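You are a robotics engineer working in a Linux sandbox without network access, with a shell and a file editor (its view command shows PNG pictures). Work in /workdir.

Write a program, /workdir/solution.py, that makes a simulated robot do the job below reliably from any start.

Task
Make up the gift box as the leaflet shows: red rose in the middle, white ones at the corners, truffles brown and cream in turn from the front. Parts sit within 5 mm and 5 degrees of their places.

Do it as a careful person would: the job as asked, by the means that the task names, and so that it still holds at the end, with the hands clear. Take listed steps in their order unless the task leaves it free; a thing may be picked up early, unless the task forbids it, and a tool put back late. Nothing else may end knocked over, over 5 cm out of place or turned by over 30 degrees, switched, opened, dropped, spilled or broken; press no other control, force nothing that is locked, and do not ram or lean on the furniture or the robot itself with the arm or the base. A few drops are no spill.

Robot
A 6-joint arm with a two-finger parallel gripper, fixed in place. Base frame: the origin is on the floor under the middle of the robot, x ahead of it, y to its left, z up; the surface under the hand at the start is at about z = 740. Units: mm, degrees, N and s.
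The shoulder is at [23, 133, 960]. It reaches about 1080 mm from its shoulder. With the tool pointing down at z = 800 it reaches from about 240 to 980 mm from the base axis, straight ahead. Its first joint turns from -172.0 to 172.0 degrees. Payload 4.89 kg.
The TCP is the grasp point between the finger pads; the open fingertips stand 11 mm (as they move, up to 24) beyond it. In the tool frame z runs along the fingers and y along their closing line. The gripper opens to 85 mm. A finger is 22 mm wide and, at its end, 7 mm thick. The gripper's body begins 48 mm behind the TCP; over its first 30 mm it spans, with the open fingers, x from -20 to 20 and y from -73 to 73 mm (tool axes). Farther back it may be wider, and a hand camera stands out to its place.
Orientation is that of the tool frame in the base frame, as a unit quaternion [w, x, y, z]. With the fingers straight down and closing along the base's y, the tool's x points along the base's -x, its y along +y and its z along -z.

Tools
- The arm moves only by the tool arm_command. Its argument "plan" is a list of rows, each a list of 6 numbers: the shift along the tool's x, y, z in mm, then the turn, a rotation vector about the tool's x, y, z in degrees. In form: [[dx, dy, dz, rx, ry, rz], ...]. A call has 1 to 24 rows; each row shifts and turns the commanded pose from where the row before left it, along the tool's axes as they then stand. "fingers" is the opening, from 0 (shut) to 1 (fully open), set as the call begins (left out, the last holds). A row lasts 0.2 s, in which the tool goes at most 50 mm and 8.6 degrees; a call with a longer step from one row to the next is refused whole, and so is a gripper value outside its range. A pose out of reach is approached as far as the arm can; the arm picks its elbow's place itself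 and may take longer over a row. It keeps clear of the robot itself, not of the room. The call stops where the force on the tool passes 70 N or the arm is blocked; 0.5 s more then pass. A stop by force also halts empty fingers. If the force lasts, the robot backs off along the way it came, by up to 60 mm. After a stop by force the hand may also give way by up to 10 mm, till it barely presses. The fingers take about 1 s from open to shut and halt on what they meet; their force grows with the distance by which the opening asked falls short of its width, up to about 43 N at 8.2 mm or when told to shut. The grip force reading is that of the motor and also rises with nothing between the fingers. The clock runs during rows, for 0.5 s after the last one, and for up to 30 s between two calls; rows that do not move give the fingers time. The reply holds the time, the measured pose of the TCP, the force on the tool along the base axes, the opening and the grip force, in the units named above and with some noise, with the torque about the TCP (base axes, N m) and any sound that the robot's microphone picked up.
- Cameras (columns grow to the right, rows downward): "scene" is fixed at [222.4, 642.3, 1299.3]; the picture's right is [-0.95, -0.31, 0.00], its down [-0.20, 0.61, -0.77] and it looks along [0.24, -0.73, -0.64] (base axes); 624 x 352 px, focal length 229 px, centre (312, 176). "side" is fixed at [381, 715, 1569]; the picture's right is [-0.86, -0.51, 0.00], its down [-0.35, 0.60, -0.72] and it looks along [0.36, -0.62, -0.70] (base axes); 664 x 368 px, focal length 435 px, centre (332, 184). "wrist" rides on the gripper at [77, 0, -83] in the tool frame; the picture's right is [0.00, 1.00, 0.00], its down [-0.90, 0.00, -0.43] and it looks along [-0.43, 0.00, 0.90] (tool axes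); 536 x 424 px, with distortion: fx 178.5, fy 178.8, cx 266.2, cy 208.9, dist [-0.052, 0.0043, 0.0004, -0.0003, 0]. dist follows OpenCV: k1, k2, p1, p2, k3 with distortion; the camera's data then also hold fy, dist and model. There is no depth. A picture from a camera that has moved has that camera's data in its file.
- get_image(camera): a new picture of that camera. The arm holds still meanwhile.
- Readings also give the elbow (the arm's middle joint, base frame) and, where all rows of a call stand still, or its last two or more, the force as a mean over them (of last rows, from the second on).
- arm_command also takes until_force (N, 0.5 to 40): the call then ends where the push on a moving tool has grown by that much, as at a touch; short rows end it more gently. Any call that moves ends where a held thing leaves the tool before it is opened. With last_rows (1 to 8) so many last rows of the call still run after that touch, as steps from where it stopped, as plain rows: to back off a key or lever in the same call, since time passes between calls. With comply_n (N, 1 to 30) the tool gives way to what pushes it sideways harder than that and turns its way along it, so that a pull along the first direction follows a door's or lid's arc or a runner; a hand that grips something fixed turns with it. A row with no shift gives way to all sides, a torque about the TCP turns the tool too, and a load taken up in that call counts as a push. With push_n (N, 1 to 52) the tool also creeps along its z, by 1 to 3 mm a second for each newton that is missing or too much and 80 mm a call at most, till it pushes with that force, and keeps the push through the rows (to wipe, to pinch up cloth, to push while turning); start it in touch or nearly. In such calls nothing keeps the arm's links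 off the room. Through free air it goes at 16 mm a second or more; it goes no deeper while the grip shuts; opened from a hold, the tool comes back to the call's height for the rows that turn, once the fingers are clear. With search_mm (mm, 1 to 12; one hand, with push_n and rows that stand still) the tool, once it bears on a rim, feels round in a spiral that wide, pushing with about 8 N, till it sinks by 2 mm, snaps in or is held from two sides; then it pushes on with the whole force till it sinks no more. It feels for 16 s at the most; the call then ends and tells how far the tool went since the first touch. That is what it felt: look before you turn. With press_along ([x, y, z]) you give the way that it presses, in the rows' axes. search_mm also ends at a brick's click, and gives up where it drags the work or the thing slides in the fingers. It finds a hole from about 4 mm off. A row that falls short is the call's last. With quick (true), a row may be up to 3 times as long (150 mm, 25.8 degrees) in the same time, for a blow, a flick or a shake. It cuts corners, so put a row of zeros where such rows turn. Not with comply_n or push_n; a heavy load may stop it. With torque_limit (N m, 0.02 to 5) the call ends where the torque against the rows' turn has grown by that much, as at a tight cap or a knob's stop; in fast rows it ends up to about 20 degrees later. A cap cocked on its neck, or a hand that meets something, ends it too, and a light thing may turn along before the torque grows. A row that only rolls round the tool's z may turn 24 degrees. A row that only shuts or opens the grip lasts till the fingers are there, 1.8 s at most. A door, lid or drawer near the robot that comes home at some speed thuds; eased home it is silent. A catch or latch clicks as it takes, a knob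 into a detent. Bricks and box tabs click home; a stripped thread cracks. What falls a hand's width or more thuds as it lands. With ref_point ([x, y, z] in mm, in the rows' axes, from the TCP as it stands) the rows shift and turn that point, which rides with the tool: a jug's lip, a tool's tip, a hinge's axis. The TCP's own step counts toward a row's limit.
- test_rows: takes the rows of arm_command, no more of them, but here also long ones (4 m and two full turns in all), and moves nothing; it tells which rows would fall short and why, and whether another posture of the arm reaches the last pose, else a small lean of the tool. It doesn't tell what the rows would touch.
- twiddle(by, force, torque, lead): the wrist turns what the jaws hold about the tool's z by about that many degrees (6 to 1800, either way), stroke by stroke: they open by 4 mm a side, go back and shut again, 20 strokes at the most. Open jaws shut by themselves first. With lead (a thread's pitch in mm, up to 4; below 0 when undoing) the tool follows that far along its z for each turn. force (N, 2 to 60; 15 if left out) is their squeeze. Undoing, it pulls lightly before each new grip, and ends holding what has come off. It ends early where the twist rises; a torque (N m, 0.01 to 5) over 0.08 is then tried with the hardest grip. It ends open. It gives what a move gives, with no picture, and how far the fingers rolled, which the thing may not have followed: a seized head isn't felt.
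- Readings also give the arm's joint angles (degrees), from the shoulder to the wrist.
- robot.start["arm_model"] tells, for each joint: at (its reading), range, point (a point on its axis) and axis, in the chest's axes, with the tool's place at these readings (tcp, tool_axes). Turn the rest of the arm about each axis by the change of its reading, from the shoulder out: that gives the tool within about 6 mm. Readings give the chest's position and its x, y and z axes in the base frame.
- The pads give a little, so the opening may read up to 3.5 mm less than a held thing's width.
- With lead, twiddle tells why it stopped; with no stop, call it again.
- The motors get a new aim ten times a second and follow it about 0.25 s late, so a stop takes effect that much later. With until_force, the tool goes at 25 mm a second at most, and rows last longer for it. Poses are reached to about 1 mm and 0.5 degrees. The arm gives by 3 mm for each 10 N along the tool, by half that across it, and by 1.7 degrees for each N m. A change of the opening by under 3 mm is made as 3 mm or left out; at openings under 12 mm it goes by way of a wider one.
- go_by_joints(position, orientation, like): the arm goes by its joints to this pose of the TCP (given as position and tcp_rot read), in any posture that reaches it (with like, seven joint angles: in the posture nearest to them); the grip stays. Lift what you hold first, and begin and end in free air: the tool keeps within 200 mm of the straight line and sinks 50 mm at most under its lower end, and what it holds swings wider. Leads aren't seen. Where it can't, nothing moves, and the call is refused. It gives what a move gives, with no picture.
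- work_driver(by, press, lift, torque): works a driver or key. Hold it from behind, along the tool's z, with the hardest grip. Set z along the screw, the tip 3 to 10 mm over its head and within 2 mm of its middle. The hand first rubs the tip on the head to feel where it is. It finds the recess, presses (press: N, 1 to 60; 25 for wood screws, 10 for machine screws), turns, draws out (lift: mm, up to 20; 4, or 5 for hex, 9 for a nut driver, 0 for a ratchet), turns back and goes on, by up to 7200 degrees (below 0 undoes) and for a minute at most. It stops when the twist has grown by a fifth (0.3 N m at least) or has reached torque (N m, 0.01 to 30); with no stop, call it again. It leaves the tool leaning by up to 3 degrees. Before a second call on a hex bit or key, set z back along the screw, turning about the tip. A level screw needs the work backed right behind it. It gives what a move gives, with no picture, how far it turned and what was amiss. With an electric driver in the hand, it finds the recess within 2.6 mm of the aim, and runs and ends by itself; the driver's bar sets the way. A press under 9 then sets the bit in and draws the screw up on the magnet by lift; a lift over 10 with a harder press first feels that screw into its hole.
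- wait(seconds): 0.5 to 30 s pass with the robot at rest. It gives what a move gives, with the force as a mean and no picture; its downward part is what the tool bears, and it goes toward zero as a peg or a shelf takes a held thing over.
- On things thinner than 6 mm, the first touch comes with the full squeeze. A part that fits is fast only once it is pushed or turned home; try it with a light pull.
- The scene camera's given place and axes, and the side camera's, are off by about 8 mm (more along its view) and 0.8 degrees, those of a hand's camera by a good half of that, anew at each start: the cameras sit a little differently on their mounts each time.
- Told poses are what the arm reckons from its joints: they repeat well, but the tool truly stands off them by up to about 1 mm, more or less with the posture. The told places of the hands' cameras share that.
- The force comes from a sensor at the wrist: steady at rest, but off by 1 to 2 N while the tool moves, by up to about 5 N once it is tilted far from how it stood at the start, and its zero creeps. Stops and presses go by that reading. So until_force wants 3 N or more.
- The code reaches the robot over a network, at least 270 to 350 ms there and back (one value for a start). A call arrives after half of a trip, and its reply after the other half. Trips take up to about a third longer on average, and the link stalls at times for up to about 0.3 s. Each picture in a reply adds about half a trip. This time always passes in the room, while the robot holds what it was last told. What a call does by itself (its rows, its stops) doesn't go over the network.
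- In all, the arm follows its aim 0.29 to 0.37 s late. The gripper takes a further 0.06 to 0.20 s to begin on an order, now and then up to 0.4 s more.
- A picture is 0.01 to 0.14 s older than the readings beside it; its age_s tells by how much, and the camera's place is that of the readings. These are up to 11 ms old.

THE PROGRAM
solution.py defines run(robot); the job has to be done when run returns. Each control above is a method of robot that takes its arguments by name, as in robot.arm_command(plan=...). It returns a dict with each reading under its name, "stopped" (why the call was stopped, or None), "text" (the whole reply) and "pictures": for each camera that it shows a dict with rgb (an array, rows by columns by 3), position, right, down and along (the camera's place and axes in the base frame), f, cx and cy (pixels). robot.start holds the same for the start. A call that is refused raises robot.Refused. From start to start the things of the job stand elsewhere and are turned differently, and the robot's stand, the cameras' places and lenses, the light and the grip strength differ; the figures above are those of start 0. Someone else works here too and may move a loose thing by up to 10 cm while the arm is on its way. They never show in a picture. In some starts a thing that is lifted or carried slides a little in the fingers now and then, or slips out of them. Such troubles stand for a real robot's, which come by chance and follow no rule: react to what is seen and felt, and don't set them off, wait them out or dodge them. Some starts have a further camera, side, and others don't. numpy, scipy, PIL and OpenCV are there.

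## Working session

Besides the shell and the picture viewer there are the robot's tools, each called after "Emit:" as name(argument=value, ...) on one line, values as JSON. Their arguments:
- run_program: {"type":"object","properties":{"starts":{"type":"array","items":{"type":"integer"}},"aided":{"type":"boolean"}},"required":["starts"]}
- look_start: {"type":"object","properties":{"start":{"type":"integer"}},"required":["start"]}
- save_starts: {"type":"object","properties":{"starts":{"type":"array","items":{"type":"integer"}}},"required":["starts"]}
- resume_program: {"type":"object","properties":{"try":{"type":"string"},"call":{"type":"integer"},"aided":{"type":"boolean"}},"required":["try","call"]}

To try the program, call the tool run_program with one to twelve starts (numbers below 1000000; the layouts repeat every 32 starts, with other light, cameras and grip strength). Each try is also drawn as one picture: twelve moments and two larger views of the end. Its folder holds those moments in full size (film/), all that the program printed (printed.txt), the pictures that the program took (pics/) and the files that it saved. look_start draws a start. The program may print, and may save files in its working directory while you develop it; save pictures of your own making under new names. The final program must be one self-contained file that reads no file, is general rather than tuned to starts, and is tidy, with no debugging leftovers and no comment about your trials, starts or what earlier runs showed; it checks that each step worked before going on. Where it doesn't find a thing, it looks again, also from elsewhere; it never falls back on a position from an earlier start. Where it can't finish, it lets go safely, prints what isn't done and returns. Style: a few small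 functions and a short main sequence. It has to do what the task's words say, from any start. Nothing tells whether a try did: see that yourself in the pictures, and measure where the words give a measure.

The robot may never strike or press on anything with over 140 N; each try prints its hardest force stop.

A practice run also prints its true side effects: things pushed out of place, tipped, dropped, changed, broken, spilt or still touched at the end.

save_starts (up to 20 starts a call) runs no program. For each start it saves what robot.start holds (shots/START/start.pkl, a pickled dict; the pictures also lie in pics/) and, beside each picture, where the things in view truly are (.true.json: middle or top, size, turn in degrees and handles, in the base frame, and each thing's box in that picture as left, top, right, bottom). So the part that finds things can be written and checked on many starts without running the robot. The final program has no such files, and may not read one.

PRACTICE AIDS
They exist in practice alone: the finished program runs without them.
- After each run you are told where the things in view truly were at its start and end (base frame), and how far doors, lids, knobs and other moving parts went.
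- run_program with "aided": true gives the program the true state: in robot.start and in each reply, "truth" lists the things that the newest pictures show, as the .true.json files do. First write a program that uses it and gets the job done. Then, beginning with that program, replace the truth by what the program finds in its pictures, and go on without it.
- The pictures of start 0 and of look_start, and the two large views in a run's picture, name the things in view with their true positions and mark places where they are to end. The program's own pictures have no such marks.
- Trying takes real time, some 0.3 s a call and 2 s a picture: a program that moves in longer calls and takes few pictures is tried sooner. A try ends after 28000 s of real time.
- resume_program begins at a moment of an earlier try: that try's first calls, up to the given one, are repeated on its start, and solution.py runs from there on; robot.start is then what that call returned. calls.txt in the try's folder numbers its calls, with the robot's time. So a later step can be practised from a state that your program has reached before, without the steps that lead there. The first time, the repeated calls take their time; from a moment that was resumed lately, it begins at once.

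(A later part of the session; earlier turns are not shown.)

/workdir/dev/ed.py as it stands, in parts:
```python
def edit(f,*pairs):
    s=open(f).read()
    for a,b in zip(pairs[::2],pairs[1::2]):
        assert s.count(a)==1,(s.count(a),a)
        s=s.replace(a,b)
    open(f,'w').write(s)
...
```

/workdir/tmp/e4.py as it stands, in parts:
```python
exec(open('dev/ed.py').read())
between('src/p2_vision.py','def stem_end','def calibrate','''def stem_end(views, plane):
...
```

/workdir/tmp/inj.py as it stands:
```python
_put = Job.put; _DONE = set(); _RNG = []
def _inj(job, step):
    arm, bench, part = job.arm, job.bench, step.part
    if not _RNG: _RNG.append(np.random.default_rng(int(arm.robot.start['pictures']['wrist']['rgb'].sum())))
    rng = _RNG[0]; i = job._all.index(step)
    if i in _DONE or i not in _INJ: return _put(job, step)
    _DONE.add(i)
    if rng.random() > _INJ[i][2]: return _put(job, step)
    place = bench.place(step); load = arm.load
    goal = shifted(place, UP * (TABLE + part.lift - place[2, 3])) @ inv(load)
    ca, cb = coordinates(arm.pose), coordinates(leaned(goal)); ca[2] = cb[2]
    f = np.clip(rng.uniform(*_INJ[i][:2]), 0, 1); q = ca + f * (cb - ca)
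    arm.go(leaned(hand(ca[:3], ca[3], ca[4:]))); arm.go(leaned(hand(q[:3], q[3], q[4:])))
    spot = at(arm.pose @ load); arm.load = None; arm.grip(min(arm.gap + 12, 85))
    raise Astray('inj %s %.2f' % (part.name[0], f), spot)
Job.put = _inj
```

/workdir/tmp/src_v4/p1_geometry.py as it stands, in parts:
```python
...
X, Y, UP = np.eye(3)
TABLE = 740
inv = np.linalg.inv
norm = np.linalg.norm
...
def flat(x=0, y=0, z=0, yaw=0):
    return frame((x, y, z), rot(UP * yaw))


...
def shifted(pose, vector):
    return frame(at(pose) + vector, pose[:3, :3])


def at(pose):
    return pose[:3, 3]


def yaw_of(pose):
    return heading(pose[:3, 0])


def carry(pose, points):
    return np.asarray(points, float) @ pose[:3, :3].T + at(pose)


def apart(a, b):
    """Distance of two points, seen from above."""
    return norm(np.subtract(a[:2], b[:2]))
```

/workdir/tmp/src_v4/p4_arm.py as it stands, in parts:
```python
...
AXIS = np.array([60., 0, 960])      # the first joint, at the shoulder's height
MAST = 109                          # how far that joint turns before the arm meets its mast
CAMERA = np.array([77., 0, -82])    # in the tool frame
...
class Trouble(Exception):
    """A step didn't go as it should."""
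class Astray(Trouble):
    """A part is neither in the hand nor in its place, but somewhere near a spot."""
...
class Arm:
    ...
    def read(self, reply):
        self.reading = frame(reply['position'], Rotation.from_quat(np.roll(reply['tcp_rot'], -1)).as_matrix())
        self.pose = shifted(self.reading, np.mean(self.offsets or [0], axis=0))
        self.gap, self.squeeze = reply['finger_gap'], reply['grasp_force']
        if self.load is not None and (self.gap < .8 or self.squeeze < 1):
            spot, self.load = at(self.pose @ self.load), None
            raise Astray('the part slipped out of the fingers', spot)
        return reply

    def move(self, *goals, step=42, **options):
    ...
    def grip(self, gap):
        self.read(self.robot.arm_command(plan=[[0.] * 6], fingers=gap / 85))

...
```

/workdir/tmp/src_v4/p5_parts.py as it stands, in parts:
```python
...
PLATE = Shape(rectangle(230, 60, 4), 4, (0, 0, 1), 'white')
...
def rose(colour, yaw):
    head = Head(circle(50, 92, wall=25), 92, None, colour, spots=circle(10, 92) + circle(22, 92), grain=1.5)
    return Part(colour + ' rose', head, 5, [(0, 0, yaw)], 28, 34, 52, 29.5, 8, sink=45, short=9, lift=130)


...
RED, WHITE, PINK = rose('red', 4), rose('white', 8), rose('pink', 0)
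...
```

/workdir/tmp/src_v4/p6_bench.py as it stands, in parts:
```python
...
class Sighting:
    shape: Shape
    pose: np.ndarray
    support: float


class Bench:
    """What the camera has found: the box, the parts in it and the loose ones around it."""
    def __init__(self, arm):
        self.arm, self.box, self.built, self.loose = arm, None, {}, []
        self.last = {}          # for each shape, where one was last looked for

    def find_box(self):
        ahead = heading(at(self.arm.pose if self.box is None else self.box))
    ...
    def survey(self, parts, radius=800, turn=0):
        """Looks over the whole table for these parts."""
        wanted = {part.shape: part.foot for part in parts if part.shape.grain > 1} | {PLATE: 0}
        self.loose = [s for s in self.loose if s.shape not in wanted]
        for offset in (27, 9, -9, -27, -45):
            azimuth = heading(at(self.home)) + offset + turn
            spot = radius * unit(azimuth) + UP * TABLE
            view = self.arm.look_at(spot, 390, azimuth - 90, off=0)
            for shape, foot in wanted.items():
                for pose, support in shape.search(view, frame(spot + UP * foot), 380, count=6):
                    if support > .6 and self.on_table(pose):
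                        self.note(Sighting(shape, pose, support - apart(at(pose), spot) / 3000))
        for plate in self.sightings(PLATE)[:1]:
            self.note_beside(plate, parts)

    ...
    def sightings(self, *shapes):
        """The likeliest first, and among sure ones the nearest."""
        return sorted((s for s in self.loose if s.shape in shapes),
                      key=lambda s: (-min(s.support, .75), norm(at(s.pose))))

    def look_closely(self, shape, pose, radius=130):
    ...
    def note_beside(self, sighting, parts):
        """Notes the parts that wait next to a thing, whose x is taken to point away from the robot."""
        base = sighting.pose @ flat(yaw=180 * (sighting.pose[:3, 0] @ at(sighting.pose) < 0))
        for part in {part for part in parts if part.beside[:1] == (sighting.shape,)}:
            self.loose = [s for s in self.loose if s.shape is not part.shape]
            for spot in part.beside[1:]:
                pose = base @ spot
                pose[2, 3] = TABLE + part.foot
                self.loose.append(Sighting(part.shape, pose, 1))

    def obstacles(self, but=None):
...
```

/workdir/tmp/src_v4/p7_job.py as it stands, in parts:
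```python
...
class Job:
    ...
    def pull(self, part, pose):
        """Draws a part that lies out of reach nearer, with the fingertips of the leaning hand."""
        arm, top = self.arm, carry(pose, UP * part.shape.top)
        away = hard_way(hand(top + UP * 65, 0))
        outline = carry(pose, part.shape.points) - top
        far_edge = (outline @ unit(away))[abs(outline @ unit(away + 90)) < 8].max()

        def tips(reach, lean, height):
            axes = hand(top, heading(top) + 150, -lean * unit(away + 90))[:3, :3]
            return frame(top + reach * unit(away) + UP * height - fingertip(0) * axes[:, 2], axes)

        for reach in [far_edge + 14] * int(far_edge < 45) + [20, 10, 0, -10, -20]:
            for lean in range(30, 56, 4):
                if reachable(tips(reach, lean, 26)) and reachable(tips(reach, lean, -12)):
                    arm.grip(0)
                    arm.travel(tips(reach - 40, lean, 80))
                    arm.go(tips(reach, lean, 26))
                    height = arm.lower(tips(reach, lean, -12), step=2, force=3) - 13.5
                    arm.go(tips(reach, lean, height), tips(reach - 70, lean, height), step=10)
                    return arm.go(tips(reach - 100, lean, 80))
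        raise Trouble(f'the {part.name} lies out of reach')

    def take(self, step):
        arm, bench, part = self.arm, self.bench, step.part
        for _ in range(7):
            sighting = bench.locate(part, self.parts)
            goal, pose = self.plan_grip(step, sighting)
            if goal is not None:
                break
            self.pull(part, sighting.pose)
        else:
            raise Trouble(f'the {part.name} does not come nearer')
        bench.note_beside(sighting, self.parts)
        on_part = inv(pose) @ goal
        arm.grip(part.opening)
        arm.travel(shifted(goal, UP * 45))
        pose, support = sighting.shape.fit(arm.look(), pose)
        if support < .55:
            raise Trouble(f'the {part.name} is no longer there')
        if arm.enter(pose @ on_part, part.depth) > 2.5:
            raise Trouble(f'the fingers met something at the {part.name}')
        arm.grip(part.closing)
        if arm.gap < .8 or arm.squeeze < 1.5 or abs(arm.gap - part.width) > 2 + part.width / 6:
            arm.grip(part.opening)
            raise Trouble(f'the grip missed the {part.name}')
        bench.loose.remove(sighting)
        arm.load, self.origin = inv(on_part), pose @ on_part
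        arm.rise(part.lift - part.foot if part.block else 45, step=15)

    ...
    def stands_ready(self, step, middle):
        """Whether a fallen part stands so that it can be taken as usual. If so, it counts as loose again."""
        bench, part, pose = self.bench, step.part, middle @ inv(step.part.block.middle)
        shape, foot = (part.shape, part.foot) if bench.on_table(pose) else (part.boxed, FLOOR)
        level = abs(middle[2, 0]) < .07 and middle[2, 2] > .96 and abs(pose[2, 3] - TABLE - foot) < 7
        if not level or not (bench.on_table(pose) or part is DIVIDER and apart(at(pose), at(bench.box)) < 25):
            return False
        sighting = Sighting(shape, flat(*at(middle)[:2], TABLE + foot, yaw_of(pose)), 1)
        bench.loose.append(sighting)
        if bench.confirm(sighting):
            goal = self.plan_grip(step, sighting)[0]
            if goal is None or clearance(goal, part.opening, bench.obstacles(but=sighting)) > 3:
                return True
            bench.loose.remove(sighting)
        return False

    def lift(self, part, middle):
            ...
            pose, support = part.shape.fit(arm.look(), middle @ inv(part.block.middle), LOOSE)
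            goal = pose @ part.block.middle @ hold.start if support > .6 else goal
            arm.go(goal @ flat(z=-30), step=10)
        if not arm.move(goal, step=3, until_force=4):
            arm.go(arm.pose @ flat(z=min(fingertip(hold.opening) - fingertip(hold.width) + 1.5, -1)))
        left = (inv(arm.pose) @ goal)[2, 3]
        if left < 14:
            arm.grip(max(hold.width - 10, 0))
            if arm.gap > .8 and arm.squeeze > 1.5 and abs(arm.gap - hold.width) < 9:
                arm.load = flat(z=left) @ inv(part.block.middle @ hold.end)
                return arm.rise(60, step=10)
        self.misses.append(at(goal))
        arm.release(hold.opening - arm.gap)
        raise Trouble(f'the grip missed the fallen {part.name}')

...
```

View /workdir/tmp/a.png

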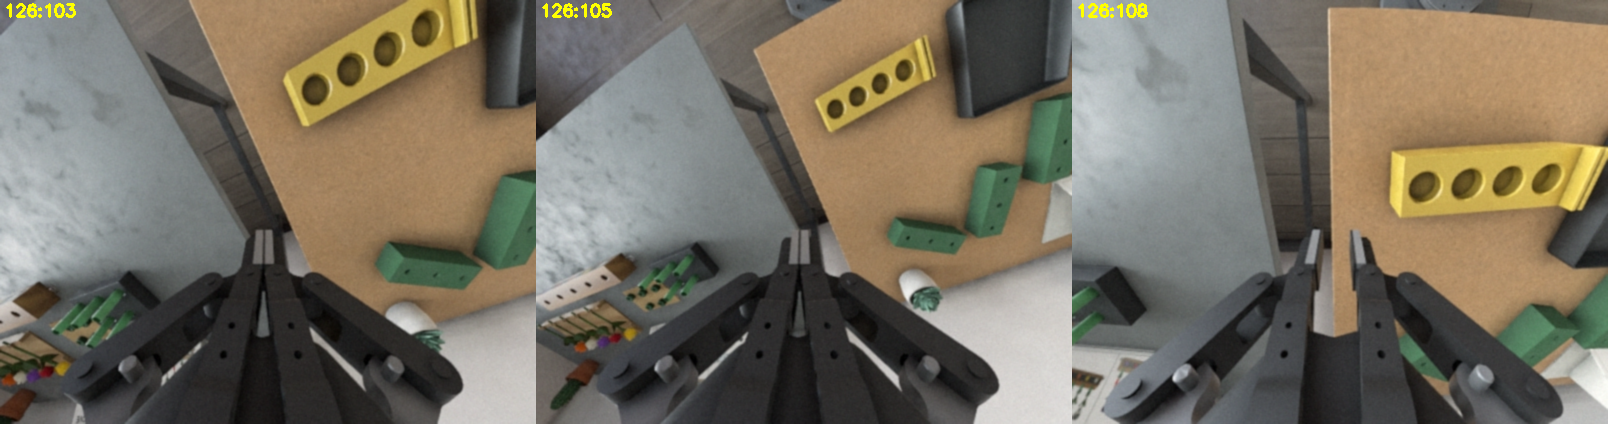

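```bash
cd /workdir; cat dev/ed.py; cat > tmp/e.py <<'P'
exec(open('dev/ed.py').read())
def rep(f,a,b):
    s=open('src/'+f).read(); assert s.count(a)==1,(f,a,s.count(a)); open('src/'+f,'w').write(s.replace(a,b))
rep('p4_arm.py','MAST = 109 ','MAST = 107 ')
rep('p4_arm.py',"""        if self.load is not None and (self.gap < .8 or self.squeeze < 1):
            spot, self.load = at(self.pose @ self.load), None
            raise Astray('the part slipped out of the fingers', spot)
        return reply
""","""        if self.load is not None and not self.holding:      # the part may only have shifted to a narrower place
            load, self.load = self.load, None
            self.grip(max(self.gap - 4, 0))
            if not self.holding:
                raise Astray('the part slipped out of the fingers', at(self.pose @ load))
            self.load = load
        return reply

    @property
    def holding(self):
        return self.gap > .8 and self.squeeze > 1.5
""")
rep('p7_job.py',"""        if arm.gap < .8 or arm.squeeze < 1.5 or abs(arm.gap - part.width) > 2 + part.width / 6:""",
"""        if not arm.holding or abs(arm.gap - part.width) > 2 + part.width / 6:""")
rep('p7_job.py',"""            if arm.gap > .8 and arm.squeeze > 1.5 and abs(""","""            if arm.holding and abs(""")
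rep('p7_job.py',"""        bench.note_beside(sighting, self.parts)
        on_part = inv(pose) @ goal
""","""        sighting.failures += 1
        on_part = inv(pose) @ goal
""")
rep('p7_job.py',"""        bench.loose.remove(sighting)
        arm.load, self.origin""","""        bench.loose.remove(sighting)
        bench.note_beside(sighting, self.parts)
        arm.load, self.origin""")
rep('p7_job.py',"""        top = arm, carry""" if 0 else """        arm, top = self.arm, carry(pose, UP * part.shape.top)
""","""        arm, top = self.arm, carry(pose, UP * part.shape.top)
""")
rep('p7_job.py',"""            if goal is not None:
                break
            self.pull(part, sighting.pose)
""","""            if goal is not None:
                break
            sighting.failures += part.block is None
            self.pull(part, sighting.pose)
""") if 0 else None
rep('p6_bench.py',"""    support: float

""","""    support: float
    failures: int = 0       # of the hand to take the thing

""")
rep('p6_bench.py',"""        \"\"\"The likeliest first, and among sure ones the nearest.\"\"\"
        return sorted((s for s in self.loose if s.shape in shapes),
                      key=lambda s: (-min(s.support, .75), norm(at(s.pose))))
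""","""        \"\"\"The likeliest first, and among sure ones the nearest.\"\"\"
        return sorted((s for s in self.loose if s.shape in shapes),
                      key=lambda s: (s.failures, -min(s.support, .75), norm(at(s.pose))))
""")
rep('p6_bench.py',"""        for part in {part for part in parts if part.beside[:1] == (sighting.shape,)}:
            self.loose = [s for s in self.loose if s.shape is not part.shape]
            for spot in part.beside[1:]:
                pose = base @ spot
                pose[2, 3] = TABLE + part.foot
                self.loose.append(Sighting(part.shape, pose, 1))
""","""        for part in parts:
            if part.beside[:1] == (sighting.shape,) and not self.sightings(part.shape):
                lift = UP * (TABLE + part.foot - base[2, 3])
                self.loose += [Sighting(part.shape, shifted(base @ spot, lift), 1) for spot in part.beside[1:]]
""")
P
python3 tmp/e.py; grep -n "def take" -A32 src/p7_job.py | head -5; grep -n "PLATE\|rose" tmp/*.py | head -0
```

```text
def edit(f,*pairs):
    s=open(f).read()
    for a,b in zip(pairs[::2],pairs[1::2]):
        assert s.count(a)==1,(s.count(a),a)
        s=s.replace(a,b)
    open(f,'w').write(s)
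def between(f,a,b,new):
    s=open(f).read(); i=s.index(a); j=s.index(b,i+1) if b else len(s); open(f,'w').write(s[:i]+new+s[j:])
53:    def take(self, step):
54-        arm, bench, part = self.arm, self.bench, step.part
55-        for _ in range(7):
56-            sighting = bench.locate(part, self.parts)
57-            goal, pose = self.plan_grip(step, sighting)
```

```bash
cd /workdir; cat > tmp/e.py <<'P'
exec(open('dev/ed.py').read())
edit('src/p7_job.py',"""            if goal is not None:
                break
            self.pull(part, sighting.pose)
        else:
            raise Trouble(f'the {part.name} does not come nearer')
        sighting.failures += 1
        on_part""","""            if goal is not None or not part.block:
                break
            self.pull(part, sighting.pose)
        sighting.failures += 1
        if goal is None:
            raise Trouble(f'the {part.name} stays out of reach')
        on_part""",
"""flat(*at(middle)[:2], TABLE + foot, yaw_of(pose)), 1)""","""flat(*at(middle)[:2], TABLE + foot, yaw_of(pose)), 1, failures=-2)""")
edit('src/p6_bench.py',"""        self.last = {}          # for each shape, where one was last looked for
""","""        self.last = {}          # for each shape, where one was last looked for
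        self.roses = []         # where roses have been seen; they stand together
""","""        for plate in self.sightings(PLATE)[:1]:
""","""        roses = self.sightings(RED.shape, WHITE.shape, PINK.shape)
        self.roses += [at(rose.pose) for rose in roses]
        self.loose = [s for s in self.loose if s not in roses or apart(at(s.pose), np.median(self.roses, axis=0)) < 250]
        for plate in self.sightings(PLATE)[:1]:
""")
P
python3 tmp/e.py; ./build.sh "$(cat tmp/inj.py)" "_INJ={0:(.15,.9,.3),1:(.2,1.05,.4),2:(.5,1.05,.2),3:(.5,1.05,.2),4:(.5,1.05,.3),5:(.7,1.1,1)}"
```

```text
1390 solution.py
```

Emit:
run_program(starts=[152,149,143,137,154,156,133,134], aided=true)

```text
start 152: the program ran to its end; ended at 993 s after 334 calls; force stops 0; side effects: none; picture: runs/035_start152/film.png
truly, at the start (base frame, mm): wooden gift box middle [342.0, -592.0, 770.0], turned -175.0 degrees; plywood divider middle [285.0, -401.0, 771.0], turned -71.0 degrees; plastic liner middle [89.0, -474.0, 758.0], turned 180.0 degrees; foam bar middle [124.0, -657.0, 762.0], turned -89.0 degrees; foam bar middle [72.0, -844.0, 762.0], turned 88.0 degrees; foam bar middle [-66.0, -729.0, 762.0], turned -131.0 degrees; short rose middle [696.0, -553.0, 795.0], turned -165.0 degrees; short rose middle [717.0, -626.0, 795.0], turned -125.0 degrees; short rose middle [532.0, -518.0, 795.0], turned -85.0 degrees; short rose middle [551.0, -589.0, 795.0], turned -45.0 degrees; short rose middle [568.0, -666.0, 795.0], turned -5.0 degrees; short rose middle [676.0, -477.0, 795.0], turned 35.0 degrees; short rose middle [642.0, -643.0, 795.0], turned 75.0 degrees; short rose middle [603.0, -498.0, 795.0], turned 115.0 degrees; short rose middle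 [622.0, -572.0, 795.0], turned 155.0 degrees; truffle insert middle [-131.0, -504.0, 765.0], turned -3.0 degrees
truly, at the end (base frame, mm): wooden gift box middle [332.0, -532.0, 770.0], turned -178.0 degrees; plywood divider middle [277.0, -534.0, 773.0], turned 2.0 degrees; plastic liner middle [89.0, -474.0, 758.0], turned 180.0 degrees; foam bar middle [124.0, -657.0, 762.0], turned -89.0 degrees; foam bar middle [72.0, -844.0, 762.0], turned 88.0 degrees; foam bar middle [-66.0, -729.0, 762.0], turned -131.0 degrees; short rose middle [696.0, -553.0, 795.0], turned -165.0 degrees; short rose middle [717.0, -626.0, 795.0], turned -125.0 degrees; short rose middle [532.0, -518.0, 795.0], turned -85.0 degrees; short rose middle [551.0, -589.0, 795.0], turned -45.0 degrees; short rose middle [568.0, -666.0, 795.0], turned -5.0 degrees; short rose middle [676.0, -477.0, 795.0], turned 35.0 degrees; short rose middle [642.0, -643.0, 795.0], turned 75.0 degrees; short rose middle [603.0, -498.0, 795.0], turned 115.0 degrees; short rose middle [622.0, -572.0, 795.0], turned 155.0 degrees; truffle insert middle [-131.0, -504.0, 765.0], turned -3.0 degrees
[49] divider: inj d 0.21; [143] liner: the fingers met something at the liner; [151] liner: the fingers met something at the liner; [159] liner: the fingers met something at the liner; [167] liner: the fingers met something at the liner; [175] liner: the fingers met something at the liner; [185] liner: the fingers met something at the liner; [195] liner: the fingers met something at the liner;

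start 149: the program ran to its end; ended at 1631 s after 718 calls; force stops 0; side effects: none; picture: runs/035_start149/film.png
truly, at the start (base frame, mm): wooden gift box middle [639.0, -303.0, 770.0], turned -135.0 degrees; plywood divider middle [523.0, -212.0, 771.0], turned -48.0 degrees; plastic liner middle [393.0, -416.0, 758.0], turned -136.0 degrees; foam bar middle [558.0, -513.0, 762.0], turned -45.0 degrees; foam bar middle [536.0, -728.0, 762.0], turned -154.0 degrees; foam bar middle [328.0, -666.0, 762.0], turned 142.0 degrees; short rose middle [929.0, -74.0, 795.0], turned -142.0 degrees; short rose middle [977.0, -133.0, 795.0], turned -102.0 degrees; short rose middle [764.0, -107.0, 795.0], turned -62.0 degrees; short rose middle [810.0, -165.0, 795.0], turned -22.0 degrees; short rose middle [856.0, -229.0, 795.0], turned 18.0 degrees; short rose middle [880.0, -12.0, 795.0], turned 58.0 degrees; short rose middle [915.0, -179.0, 795.0], turned 98.0 degrees; short rose middle [821.0, -61.0, 795.0], turned 138.0 degrees; short rose middle [868.0, -121.0, 795.0], turned 178.0 degrees; truffle insert middle [287.0, -501.0, 765.0], turned -133.0 degrees
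truly, at the end (base frame, mm): wooden gift box middle [639.0, -303.0, 770.0], turned -135.0 degrees; plywood divider middle [598.0, -342.0, 773.0], turned -136.0 degrees; plastic liner middle [668.0, -276.0, 766.0], turned -135.0 degrees; foam bar middle [706.0, -315.0, 774.0], turned -135.0 degrees; foam bar middle [666.0, -276.0, 774.0], turned 45.0 degrees; foam bar middle [628.0, -236.0, 774.0], turned -135.0 degrees; short rose middle [588.0, -277.0, 801.0], turned 105.0 degrees; short rose middle [628.0, -237.0, 801.0], turned -90.0 degrees; short rose middle [748.0, -276.0, 801.0], turned -73.0 degrees; short rose middle [704.0, -234.0, 801.0], turned -86.0 degrees; short rose middle [665.0, -274.0, 801.0], turned -83.0 degrees; short rose middle [626.0, -318.0, 801.0], turned 96.0 degrees; short rose middle [667.0, -198.0, 801.0], turned 103.0 degrees; short rose middle [707.0, -318.0, 801.0], turned 94.0 degrees; short rose middle [666.0, -355.0, 801.0], turned 102.0 degrees; truffle insert middle [570.0, -371.0, 773.0], turned -135.0 degrees
[64] liner: inj l 0.44; [229] foam bar: inj f 1.00; [334] insert: inj i 1.00; [718] The gift box is made up.;

start 143: the program ran to its end; ended at 1533 s after 684 calls; force stops 0; side effects: none; picture: runs/035_start143/film.png
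truly, at the start (base frame, mm): wooden gift box middle [851.0, -13.0, 770.0], turned -87.0 degrees; plywood divider middle [677.0, 13.0, 771.0], turned 13.0 degrees; plastic liner middle [691.0, -285.0, 758.0], turned -98.0 degrees; foam bar middle [903.0, -200.0, 762.0], turned -2.0 degrees; foam bar middle [904.0, -283.0, 762.0], turned -4.0 degrees; foam bar middle [942.0, -503.0, 762.0], turned 91.0 degrees; short rose middle [834.0, 383.0, 795.0], turned -102.0 degrees; short rose middle [908.0, 369.0, 795.0], turned -62.0 degrees; short rose middle [729.0, 251.0, 795.0], turned -22.0 degrees; short rose middle [802.0, 237.0, 795.0], turned 18.0 degrees; short rose middle [878.0, 218.0, 795.0], turned 58.0 degrees; short rose middle [757.0, 399.0, 795.0], turned 98.0 degrees; short rose middle [890.0, 294.0, 795.0], turned 138.0 degrees; short rose middle [743.0, 324.0, 795.0], turned 178.0 degrees; short rose middle [817.0, 308.0, 795.0], turned -142.0 degrees; truffle insert middle [739.0, -495.0, 765.0], turned -154.0 degrees
truly, at the end (base frame, mm): wooden gift box middle [851.0, -13.0, 770.0], turned -87.0 degrees; plywood divider middle [854.0, -69.0, 773.0], turned 93.0 degrees; plastic liner middle [848.0, 26.0, 766.0], turned -87.0 degrees; foam bar middle [793.0, 23.0, 774.0], turned 93.0 degrees; foam bar middle [904.0, 29.0, 774.0], turned 94.0 degrees; foam bar middle [848.0, 26.0, 774.0], turned -87.0 degrees; short rose middle [790.0, 78.0, 801.0], turned 151.0 degrees; short rose middle [794.0, 23.0, 801.0], turned -43.0 degrees; short rose middle [902.0, 85.0, 801.0], turned -23.0 degrees; short rose middle [843.0, 82.0, 801.0], turned -36.0 degrees; short rose middle [847.0, 24.0, 801.0], turned -29.0 degrees; short rose middle [853.0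, -32.0, 801.0], turned 144.0 degrees; short rose middle [797.0, -34.0, 801.0], turned 152.0 degrees; short rose middle [906.0, 28.0, 801.0], turned 141.0 degrees; short rose middle [908.0, -28.0, 801.0], turned 151.0 degrees; truffle insert middle [857.0, -108.0, 773.0], turned -87.0 degrees
[64] liner: inj l 1.00; [98] foam bar: inj f 0.66; [194] foam bar: inj f 0.66; [266] insert: inj i 0.89; [684] The gift box is made up.;

start 137: the program ran to its end; ended at 1589 s after 708 calls; force stops 0; side effects: none; picture: runs/035_start137/film.png
truly, at the start (base frame, mm): wooden gift box middle [749.0, -88.0, 770.0], turned -91.0 degrees; plywood divider middle [604.0, -75.0, 771.0], turned 14.0 degrees; plastic liner middle [670.0, -354.0, 758.0], turned -92.0 degrees; foam bar middle [856.0, -289.0, 762.0], turned 3.0 degrees; foam bar middle [960.0, -422.0, 762.0], turned 23.0 degrees; foam bar middle [870.0, -586.0, 762.0], turned 107.0 degrees; short rose middle [758.0, 277.0, 795.0], turned -75.0 degrees; short rose middle [831.0, 299.0, 795.0], turned -35.0 degrees; short rose middle [725.0, 112.0, 795.0], turned 5.0 degrees; short rose middle [796.0, 132.0, 795.0], turned 45.0 degrees; short rose middle [873.0, 150.0, 795.0], turned 85.0 degrees; short rose middle [682.0, 256.0, 795.0], turned 125.0 degrees; short rose middle [849.0, 224.0, 795.0], turned 165.0 degrees; short rose middle [704.0, 183.0, 795.0], turned -155.0 degrees; short rose middle [777.0, 203.0, 795.0], turned -115.0 degrees; truffle insert middle [693.0, -583.0, 765.0], turned 79.0 degrees
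truly, at the end (base frame, mm): wooden gift box middle [749.0, -88.0, 770.0], turned -91.0 degrees; plywood divider middle [747.0, -143.0, 773.0], turned 89.0 degrees; plastic liner middle [749.0, -49.0, 766.0], turned -91.0 degrees; foam bar middle [694.0, -47.0, 774.0], turned -92.0 degrees; foam bar middle [749.0, -49.0, 774.0], turned 89.0 degrees; foam bar middle [805.0, -51.0, 774.0], turned 89.0 degrees; short rose middle [697.0, 9.0, 801.0], turned -30.0 degrees; short rose middle [692.0, -48.0, 801.0], turned -39.0 degrees; short rose middle [806.0, 6.0, 801.0], turned -26.0 degrees; short rose middle [747.0, -103.0, 801.0], turned -41.0 degrees; short rose middle [752.0, -49.0, 801.0], turned 146.0 degrees; short rose middle [752.0, 5.0, 801.0], turned 139.0 degrees; short rose middle [693.0, -104.0, 801.0], turned 145.0 degrees; short rose middle [806.0, -53.0, 801.0], turned 138.0 degrees; short rose middle [803.0, -108.0, 801.0], turned 147.0 degrees; truffle insert middle [746.0, -183.0, 773.0], turned -91.0 degrees
[162] foam bar: inj f 0.96; [240] insert: inj i 1.00; [493] red rose: the red rose does not go in; [708] The gift box is made up.;

start 154: the program ran to its end; ended at 1712 s after 796 calls; force stops 0; side effects: none; picture: runs/035_start154/film.png
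truly, at the start (base frame, mm): wooden gift box middle [799.0, -85.0, 770.0], turned -103.0 degrees; plywood divider middle [604.0, -109.0, 771.0], turned -8.0 degrees; plastic liner middle [645.0, -346.0, 758.0], turned -95.0 degrees; foam bar middle [836.0, -292.0, 762.0], turned 4.0 degrees; foam bar middle [948.0, -382.0, 762.0], turned 11.0 degrees; foam bar middle [883.0, -542.0, 762.0], turned 180.0 degrees; short rose middle [824.0, 287.0, 795.0], turned -100.0 degrees; short rose middle [899.0, 275.0, 795.0], turned -60.0 degrees; short rose middle [723.0, 153.0, 795.0], turned -20.0 degrees; short rose middle [796.0, 140.0, 795.0], turned 20.0 degrees; short rose middle [873.0, 123.0, 795.0], turned 60.0 degrees; short rose middle [746.0, 301.0, 795.0], turned 100.0 degrees; short rose middle [883.0, 200.0, 795.0], turned 140.0 degrees; short rose middle [735.0, 225.0, 795.0], turned 180.0 degrees; short rose middle [809.0, 212.0, 795.0], turned -140.0 degrees; truffle insert middle [662.0, -583.0, 765.0], turned 170.0 degrees
truly, at the end (base frame, mm): wooden gift box middle [799.0, -85.0, 770.0], turned -103.0 degrees; plywood divider middle [785.0, -140.0, 773.0], turned 77.0 degrees; plastic liner middle [807.0, -47.0, 766.0], turned -103.0 degrees; foam bar middle [753.0, -34.0, 774.0], turned 76.0 degrees; foam bar middle [862.0, -60.0, 774.0], turned -103.0 degrees; foam bar middle [807.0, -48.0, 774.0], turned -103.0 degrees; short rose middle [766.0, 21.0, 801.0], turned -44.0 degrees; short rose middle [753.0, -35.0, 801.0], turned -54.0 degrees; short rose middle [875.0, -5.0, 801.0], turned -41.0 degrees; short rose middle [792.0, -101.0, 801.0], turned -56.0 degrees; short rose middle [809.0, -47.0, 801.0], turned 130.0 degrees; short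 rose middle [821.0, 5.0, 801.0], turned 127.0 degrees; short rose middle [740.0, -90.0, 801.0], turned 134.0 degrees; short rose middle [862.0, -62.0, 801.0], turned 125.0 degrees; short rose middle [850.0, -116.0, 801.0], turned 135.0 degrees; truffle insert middle [776.0, -179.0, 773.0], turned -103.0 degrees
[40] divider: inj d 0.43; [140] liner: the grip missed the liner; [179] foam bar: inj f 1.00; [324] foam bar: inj f 0.56; [395] insert: inj i 0.75; [796] The gift box is made up.;

start 156: the program ran to its end; ended at 1576 s after 726 calls; force stops 0; side effects: gift rose0 broken; gift rose8 broken; picture: runs/035_start156/film.png
truly, at the start (base frame, mm): wooden gift box middle [838.0, -34.0, 770.0], turned -93.0 degrees; plywood divider middle [658.0, -47.0, 771.0], turned -12.0 degrees; plastic liner middle [700.0, -327.0, 758.0], turned 180.0 degrees; foam bar middle [926.0, -243.0, 762.0], turned 13.0 degrees; foam bar middle [919.0, -338.0, 762.0], turned 3.0 degrees; foam bar middle [965.0, -425.0, 762.0], turned -4.0 degrees; short rose middle [850.0, 319.0, 795.0], turned -91.0 degrees; short rose middle [926.0, 320.0, 795.0], turned -51.0 degrees; short rose middle [772.0, 170.0, 795.0], turned -11.0 degrees; short rose middle [846.0, 170.0, 795.0], turned 29.0 degrees; short rose middle [924.0, 166.0, 795.0], turned 69.0 degrees; short rose middle [771.0, 321.0, 795.0], turned 109.0 degrees; short rose middle [922.0, 243.0, 795.0], turned 149.0 degrees; short rose middle [772.0, 244.0, 795.0], turned -171.0 degrees; short rose middle [848.0, 243.0, 795.0], turned -131.0 degrees; truffle insert middle [774.0, -573.0, 765.0], turned 79.0 degrees
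truly, at the end (base frame, mm): wooden gift box middle [838.0, -34.0, 770.0], turned -93.0 degrees; plywood divider middle [834.0, -91.0, 773.0], turned -93.0 degrees; plastic liner middle [840.0, 5.0, 766.0], turned -93.0 degrees; foam bar middle [785.0, 8.0, 774.0], turned -93.0 degrees; foam bar middle [895.0, 1.0, 774.0], turned 87.0 degrees; foam bar middle [839.0, 4.0, 774.0], turned 87.0 degrees; short rose middle [894.0, -54.0, 801.0], turned -35.0 degrees; short rose middle [785.0, 7.0, 801.0], turned -47.0 degrees; short rose middle [899.0, 58.0, 801.0], turned -31.0 degrees; short rose middle [834.0, -52.0, 801.0], turned -44.0 degrees; short rose middle [838.0, 3.0, 801.0], turned -33.0 degrees; short rose middle [843.0, 58.0, 801.0], turned 138.0 degrees; short rose middle [787.0, 62.0, 801.0], turned 143.0 degrees; short rose middle [896.0, -1.0, 801.0], turned 138.0 degrees; short rose middle [850.0, 241.0, 795.0], turned -128.0 degrees; truffle insert middle [832.0, -129.0, 773.0], turned -92.0 degrees
[39] divider: inj d 0.24; [108] liner: the liner is no longer there; [217] foam bar: inj f 0.83; [303] insert: inj i 1.00; [486] white rose: the grip missed the white rose; [541] white rose: the grip missed the white rose; [553] white rose: the grip missed the white rose; [562] white rose: the grip missed the white rose;

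start 133: the program ran to its end; ended at 1488 s after 654 calls; force stops 0; side effects: none; picture: runs/035_start133/film.png
truly, at the start (base frame, mm): wooden gift box middle [778.0, -75.0, 770.0], turned -98.0 degrees; plywood divider middle [591.0, -156.0, 771.0], turned 0.0 degrees; plastic liner middle [633.0, -374.0, 758.0], turned -87.0 degrees; foam bar middle [868.0, -295.0, 762.0], turned -13.0 degrees; foam bar middle [874.0, -419.0, 762.0], turned 0.0 degrees; foam bar middle [769.0, -619.0, 762.0], turned -91.0 degrees; short rose middle [787.0, 284.0, 795.0], turned -79.0 degrees; short rose middle [861.0, 301.0, 795.0], turned -39.0 degrees; short rose middle [742.0, 122.0, 795.0], turned 1.0 degrees; short rose middle [814.0, 137.0, 795.0], turned 41.0 degrees; short rose middle [892.0, 150.0, 795.0], turned 81.0 degrees; short rose middle [710.0, 269.0, 795.0], turned 121.0 degrees; short rose middle [874.0, 225.0, 795.0], turned 161.0 degrees; short rose middle [726.0, 194.0, 795.0], turned -159.0 degrees; short rose middle [801.0, 209.0, 795.0], turned -119.0 degrees; truffle insert middle [627.0, -538.0, 765.0], turned 82.0 degrees
truly, at the end (base frame, mm): wooden gift box middle [778.0, -75.0, 770.0], turned -98.0 degrees; plywood divider middle [769.0, -130.0, 773.0], turned 82.0 degrees; plastic liner middle [785.0, -35.0, 766.0], turned -98.0 degrees; foam bar middle [732.0, -28.0, 774.0], turned -99.0 degrees; foam bar middle [840.0, -43.0, 774.0], turned 81.0 degrees; foam bar middle [786.0, -36.0, 774.0], turned -99.0 degrees; short rose middle [742.0, 28.0, 801.0], turned -39.0 degrees; short rose middle [730.0, -26.0, 801.0], turned -49.0 degrees; short rose middle [850.0, 13.0, 801.0], turned -35.0 degrees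; short rose middle [775.0, -90.0, 801.0], turned -49.0 degrees; short rose middle [788.0, -36.0, 801.0], turned 140.0 degrees; short rose middle [795.0, 17.0, 801.0], turned 131.0 degrees; short rose middle [723.0, -84.0, 801.0], turned 140.0 degrees; short rose middle [840.0, -45.0, 801.0], turned 129.0 degrees; short rose middle [832.0, -100.0, 801.0], turned 140.0 degrees; truffle insert middle [765.0, -169.0, 773.0], turned -98.0 degrees
[62] liner: inj l 0.96; [227] insert: inj i 0.91; [654] The gift box is made up.;

start 134: the program ran to its end; ended at 1163 s after 368 calls; force stops 0; side effects: none; picture: runs/035_start134/film.png
truly, at the start (base frame, mm): wooden gift box middle [707.0, -51.0, 770.0], turned -88.0 degrees; plywood divider middle [539.0, -98.0, 771.0], turned -6.0 degrees; plastic liner middle [584.0, -305.0, 758.0], turned -85.0 degrees; foam bar middle [810.0, -242.0, 762.0], turned -3.0 degrees; foam bar middle [821.0, -352.0, 762.0], turned -13.0 degrees; foam bar middle [782.0, -547.0, 762.0], turned -157.0 degrees; short rose middle [714.0, 297.0, 795.0], turned -97.0 degrees; short rose middle [789.0, 290.0, 795.0], turned -57.0 degrees; short rose middle [621.0, 157.0, 795.0], turned -17.0 degrees; short rose middle [695.0, 149.0, 795.0], turned 23.0 degrees; short rose middle [773.0, 137.0, 795.0], turned 63.0 degrees; short rose middle [636.0, 306.0, 795.0], turned 103.0 degrees; short rose middle [778.0, 214.0, 795.0], turned 143.0 degrees; short rose middle [629.0, 230.0, 795.0], turned -177.0 degrees; short rose middle [704.0, 221.0, 795.0], turned -137.0 degrees; truffle insert middle [600.0, -568.0, 765.0], turned -153.0 degrees
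truly, at the end (base frame, mm): wooden gift box middle [596.0, -342.0, 770.0], turned -85.0 degrees; plywood divider middle [602.0, -398.0, 773.0], turned -85.0 degrees; plastic liner middle [590.0, -305.0, 766.0], turned -85.0 degrees; foam bar middle [810.0, -242.0, 762.0], turned -3.0 degrees; foam bar middle [821.0, -352.0, 762.0], turned -13.0 degrees; foam bar middle [782.0, -547.0, 762.0], turned -157.0 degrees; short rose middle [714.0, 307.0, 795.0], turned -94.0 degrees; short rose middle [788.0, 304.0, 795.0], turned -54.0 degrees; short rose middle [626.0, 162.0, 795.0], turned -15.0 degrees; short rose middle [702.0, 158.0, 795.0], turned 12.0 degrees; short rose middle [779.0, 153.0, 795.0], turned 129.0 degrees; short rose middle [635.0, 309.0, 795.0], turned 107.0 degrees; short rose middle [780.0, 226.0, 795.0], turned 145.0 degrees; short rose middle [632.0, 234.0, 795.0], turned -174.0 degrees; short rose middle [709.0, 230.0, 795.0], turned -133.0 degrees; truffle insert middle [600.0, -568.0, 765.0], turned -153.0 degrees
[64] liner: inj l 0.61; [146] liner: the part slipped out of the fingers; [166] liner: the grip missed the fallen liner; [186] liner: the grip missed the fallen liner; [206] liner: the grip missed the fallen liner; [226] liner: the grip missed the fallen liner; [246] liner: the grip missed the fallen liner; [266] liner: the arm fell short of its goal;
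```

```bash
cd /workdir; awk '/INSTALL red/{p=1} p' runs/035_start156/log.txt | grep "grip\|PRINT\|enter\|STOP" | grep -v "grip 52.0\|plan_grip" | cut -c1-130 | head -60
```

```text
[429 1027s]   enter (922.2 165.3 832.3 y-122.2) 28 -> 0.11 
[430 1030s]    grip 29.5 -> 32.5 f9.4 F[0.6, -0.7, 0.2]
[443 1055s]    STOP stopped in row 21: the force on the tool changed by as much   [838.5, 2.3, 839.3] [0.3, -0.5, 0.3] [0.07, 0.01
[443 1055s]   enter (838.6 4.0 836.4 y136.4 t1.9) 47 -> 2.67 
[444 1056s]    grip 40.5 -> 40.5 f0.0 F[0.6, -0.2, 0.1]
[456 1077s]   enter (772.3 174.0 832.3 y159.9) 28 -> 0.32 
[457 1080s]    grip 29.5 -> 33.2 f13.8 F[0.8, 0.0, 3.4]
[470 1103s]    STOP stopped in row 21: the force on the tool changed by as much   [897.6, 55.8, 839.4] [0.8, -0.5, 0.6] [0.08, 0.0
[470 1103s]   enter (897.4 56.7 836.4 y139.9 t2.9) 47 -> 2.71 
[471 1104s]    grip 41.2 -> 41.5 f0.1 F[0.6, -0.4, 0.0]
[484 1128s]   enter (847.8 242.1 832.3 y-137.4) 28 -> 0.62 
[485 1131s]    STOP stopped in row 1: the held thing left the tool; the commande  [846.8, 240.8, 832.3] [0.6, -0.5, 0.3] [0.09, 0.
[485 1131s]    grip 29.5 -> 32.8 f1.1 F[0.6, -0.5, 0.3]
[486 1133s] PRINT white rose: the grip missed the white rose
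[493 1150s]   enter (850.4 318.1 832.3 y84.0) 28 -> 0.22 
[494 1152s]    grip 29.5 -> 32.0 f9.8 F[0.0, -0.3, 2.9]
[505 1173s]    STOP stopped in row 21: the force on the tool changed by as much   [892.0, -54.7, 839.7] [0.7, -1.0, 1.5] [0.13, 0.
[505 1173s]   enter (891.4 -54.2 836.3 y139.9 t0.7) 47 -> 3.11 
[506 1175s]    grip 40.0 -> 40.8 f0.0 F[0.8, -0.7, 0.9]
[516 1194s]   enter (917.3 242.1 832.3 y146.5) 28 -> -1.08 
[517 1196s]    grip 29.5 -> 32.5 f9.5 F[1.1, -0.6, 3.1]
[527 1217s]    STOP stopped in row 21: the force on the tool changed by as much   [787.0, 62.9, 838.5] [0.5, -1.3, 1.0] [0.2, 0.03
[527 1217s]   enter (787.0 62.9 836.7 y140.2 t5.5) 47 -> 1.51 
[528 1219s]    grip 40.5 -> 40.5 f0.0 F[0.5, -1.1, 0.3]
[539 1241s]   enter (848.3 241.1 832.3 y-132.3) 28 -> 0.12 
[540 1242s]    grip 29.5 -> 30.0 f1.2 F[0.9, -0.8, 0.9]
[541 1244s] PRINT white rose: the grip missed the white rose
[551 1261s]   enter (848.2 239.5 832.3 y-134.0) 28 -> -0.68 
[552 1263s]    grip 29.5 -> 30.0 f0.2 F[0.7, -0.5, 1.0]
[553 1264s] PRINT white rose: the grip missed the white rose
[560 1278s]   enter (849.4 238.7 832.3 y-131.9) 28 -> -0.18 
[561 1280s]    grip 29.5 -> 30.0 f0.9 F[1.1, -1.1, 0.8]
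[562 1281s] PRINT white rose: the grip missed the white rose
[570 1296s]   enter (849.5 238.5 832.3 y-132.9) 28 -> -1.18 
[571 1297s]    grip 29.5 -> 30.0 f0.2 F[0.6, -1.0, 0.4]
[572 1299s] PRINT white rose: the grip missed the white rose
[582 1316s]   enter (850.8 238.0 832.3 y-132.0) 28 -> 0.32 
[583 1318s]    grip 29.5 -> 30.0 f0.0 F[0.6, -1.0, 0.4]
[584 1319s] PRINT white rose: the grip missed the white rose
[594 1336s]   enter (851.6 237.2 832.3 y-130.0) 28 -> -0.78 
[595 1338s]    grip 29.5 -> 30.0 f0.1 F[0.5, -0.7, 0.2]
[596 1339s] PRINT white rose: the grip missed the white rose
[606 1356s]   enter (851.3 236.7 832.3 y-129.2) 28 -> -0.07 
[607 1358s]    grip 29.5 -> 30.0 f0.0 F[0.4, -0.3, 0.3]
[608 1360s] PRINT white rose: the grip missed the white rose
[618 1377s]   enter (851.9 236.9 832.3 y-128.8) 28 -> 0.32 
[619 1378s]    grip 29.5 -> 30.0 f0.4 F[0.1, -0.6, 0.7]
[620 1380s] PRINT white rose: the grip missed the white rose
[620 1380s] PRINT SKIP the white rose could not be put in its place
[627 1394s]   enter (770.4 242.6 832.3 y-175.7) 28 -> 0.33 
[628 1397s]    grip 29.5 -> 32.5 f9.6 F[1.1, -0.8, 0.3]
[639 1418s]    STOP stopped in row 21: the force on the tool changed by as much   [893.9, 0.5, 839.2] [0.8, -0.9, 0.7] [0.14, 0.02
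[639 1418s]   enter (894.3 2.1 836.4 y131.9 t3.0) 47 -> 2.51 
[640 1420s]    grip 40.5 -> 41.2 f0.0 F[0.7, -0.7, 0.2]
[653 1443s]   enter (768.8 322.9 832.3 y106.8) 28 -> 0.63 
[654 1446s]    grip 29.5 -> 32.5 f13.0 F[0.1, -0.7, 2.8]
[666 1468s]    STOP stopped in row 21: the force on the tool changed by as much   [840.7, 58.6, 839.5] [1.1, -1.2, 0.6] [0.19, 0.0
[666 1468s]   enter (841.0 60.1 836.5 y132.4 t3.3) 47 -> 2.79 
[667 1469s]    grip 40.5 -> 41.2 f0.0 F[0.8, -1.0, 0.1]
[680 1492s]   enter (844.9 172.1 832.3 y-153.8) 28 -> -0.77 
```

```bash
cd /workdir; awk '/INSTALL liner/{p=1} p' runs/035_start152/log.txt | cut -c1-230 | head -14; echo; awk '/INSTALL liner/{p=1} p' runs/035_start134/log.txt | grep -v "search\|   fit" | cut -c1-200 | head -50
```

```text
[136 345s] INSTALL liner
[138 349s]     search black [[(88.1 -472.6 740.0 y-0.2) 0.85] [(91.6 -470.1 740.0 y89.7) 0.51] [(88.3 -449.8 740.0 y-0.2) 0.37]]
[138 349s]   plan_grip liner black(88.1 -472.6 740.0 y-0.2)1.00 -> [(170.7 -473.0 783.3 y-90.2) (88.1 -472.6 740.0 y-0.2)] 
[139 351s]    grip 20.0 -> 19.9 f0.2 F[-0.8, -0.7, 0.3]
[142 359s]     fit black by (-1.2 0.7 0.0 y-0.2) 0.81
[143 361s]   enter (169.5 -472.6 783.3 y-90.4) 17 -> 32.93 
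[143 361s] PRINT liner: the fingers met something at the liner
[146 373s]     search black [[(88.6 -472.2 740.0 y-0.4) 0.68] [(91.7 -474.9 740.0 y89.7) 0.48] [(168.4 -472.2 740.0 y-179.1) 0.40]]
[146 373s]   plan_grip liner black(88.6 -472.2 740.0 y-0.4)1.00 -> [(171.2 -472.8 783.3 y-90.4) (88.6 -472.2 740.0 y-0.4)] 
[147 374s]    grip 20.0 -> 19.9 f0.0 F[-0.8, -0.3, 0.5]
[150 386s]     fit black by (-1.9 0.1 0.0 y0.0) 0.81
[151 388s]   enter (169.3 -472.7 783.3 y-90.4) 17 -> 33.13 
[151 388s] PRINT liner: the fingers met something at the liner
[154 400s]     search black [[(88.8 -471.9 740.0 y-0.4) 0.70] [(91.9 -474.6 740.0 y89.8) 0.48] [(168.6 -471.6 740.0 y1.2) 0.41]]

[52 145s] INSTALL liner
[54 149s]   plan_grip liner black(582.6 -305.3 740.0 y-85.1)1.00 -> [(589.5 -387.6 783.3 y-175.1) (582.6 -305.3 740.0 y-85.1)] 
[55 151s]    grip 20.0 -> 20.2 f0.1 F[-0.5, 0.0, -0.2]
[59 162s]   enter (589.7 -387.8 783.3 y-175.2) 17 -> 0.35 
[60 163s]    grip 0.0 -> 2.9 f15.4 F[-1.0, 0.1, 0.5]
[64 170s]    grip 14.9 -> 14.8 f0.1 F[-0.2, 0.0, -0.9]
[64 170s] PRINT liner: inj l 0.61
[66 173s]    grip 0.0 -> 0.0 f16.1 F[-0.5, 0.3, -1.1]
[78 194s]   hunt liner [ 656.4 -128.3  840.2] -> (654.8 -128.7 816.6 y-87.3 t0.5) [([656.0, -129.0, 818.0], 0)]
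[78 194s]   stands_ready liner (654.8 -128.7 816.6 y-87.3 t0.5) -> False 
[78 194s] LIFT liner (654.8 -128.7 816.6 y-87.3 t0.5)
[79 222s]    grip 27.0 -> 26.6 f0.0 F[-0.9, -0.2, 0.0]
[82 232s]    grip 0.0 -> 2.9 f15.4 F[-0.3, 0.1, -0.6]
[83 234s] SET_DOWN liner
[85 243s]    STOP stopped in row 24: the force on the tool changed by as much   [577.3, -221.6, 774.6] [0.0, 0.1, 0.0] [0.0, 0.02, 0.01] 2.9
[86 246s]    grip 12.9 -> 13.0 f0.1 F[-0.2, 0.2, -0.4]
[89 250s]    grip 0.0 -> 0.0 f16.4 F[-0.4, 0.1, -1.6]
[101 271s]   hunt liner [ 582.6 -305.9  757.2] -> (581.3 -303.4 758.0 y94.8) [([583.0, -304.0, 758.0], 0)]
[103 299s]   plan_grip liner black(581.4 -304.0 740.0 y94.7)1.00 -> [(588.1 -386.3 783.3 y-175.3) (581.4 -304.0 740.0 y-85.3)] 
[103 299s]   stands_ready liner (581.3 -303.4 758.0 y94.8) -> True 
[105 302s]   plan_grip liner black(581.5 -304.2 740.0 y94.7)1.00 -> [(588.2 -386.5 783.3 y-175.3) (581.5 -304.2 740.0 y-85.3)] 
[106 304s]    grip 20.0 -> 20.2 f0.1 F[-0.6, 0.9, -0.6]
[110 316s]   enter (588.3 -386.3 783.3 y-175.2) 17 -> -0.82 
[111 318s]    grip 0.0 -> 2.9 f15.2 F[0.1, 0.0, -0.2]
[112 320s] PUT liner
[119 335s]   enter (707.1 -95.4 823.3 y-178.0) 22 -> 0.58 
[120 337s]    grip 13.9 -> 14.0 f0.0 F[-0.9, 0.5, -0.4]
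[121 339s] INSPECT liner
[127 347s]    grip 0.0 -> 0.0 f16.0 F[-0.8, 0.0, -1.2]
[139 367s]   hunt liner [704.3 -12.8 748. ] -> (703.0 -12.6 768.9 y-88.7 t2.1) [([707.0, -13.0, 766.0], 0)]
[139 367s]   stands_ready liner (703.0 -12.6 768.9 y-88.7 t2.1) -> False 
[139 367s] LIFT liner (703.0 -12.6 768.9 y-88.7 t2.1)
[140 394s]    grip 27.0 -> 26.6 f0.0 F[-0.7, -0.1, -1.0]
[143 408s]    grip 0.0 -> 10.8 f20.2 F[-1.2, 2.9, 0.5]
[144 410s] SET_DOWN liner
[145 412s]    STOP stopped in row 5: the held thing left the tool; the commande  [659.6, 77.9, 965.8] [-0.2, 0.8, -1.2] [-0.11, -0.02, 0.02] 0.0
[146 413s]    grip 0.0 -> 0.0 f16.3 F[-0.3, 0.6, -1.2]
[146 413s] PRINT liner: the part slipped out of the fingers
[148 416s]    grip 0.0 -> 0.0 f16.3 F[0.0, 0.3, -1.9]
[160 437s]   hunt liner [658.3  -6.8 930.1] -> (707.8 23.6 792.5 y-93.1 t8.5) [([712.0, 23.0, 789.0], 8)]
[160 437s]   stands_ready liner (707.8 23.6 792.5 y-93.1 t8.5) -> False 
[160 437s] LIFT liner (707.8 23.6 792.5 y-93.1 t8.5)
[161 466s]    grip 27.0 -> 26.6 f0.1 F[-0.5, 0.3, -0.8]
[164 480s]    grip 0.0 -> 13.3 f20.0 F[-0.8, -2.4, -0.8]
[165 482s]    grip 27.0 -> 27.4 f0.0 F[-1.0, 0.2, -1.0]
[166 483s] PRINT liner: the grip missed the fallen liner
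[168 486s]    grip 0.0 -> 0.0 f14.2 F[-0.3, -0.1, -1.6]
[180 507s]   hunt liner [658.3  -6.8 930.1] -> (708.8 28.2 792.5 y86.5 t9.1) [([713.0, 28.0, 790.0], 8)]
[180 507s]   stands_ready liner (708.8 28.2 792.5 y86.5 t9.1) -> False 
[180 507s] LIFT liner (708.8 28.2 792.5 y86.5 t9.1)
```

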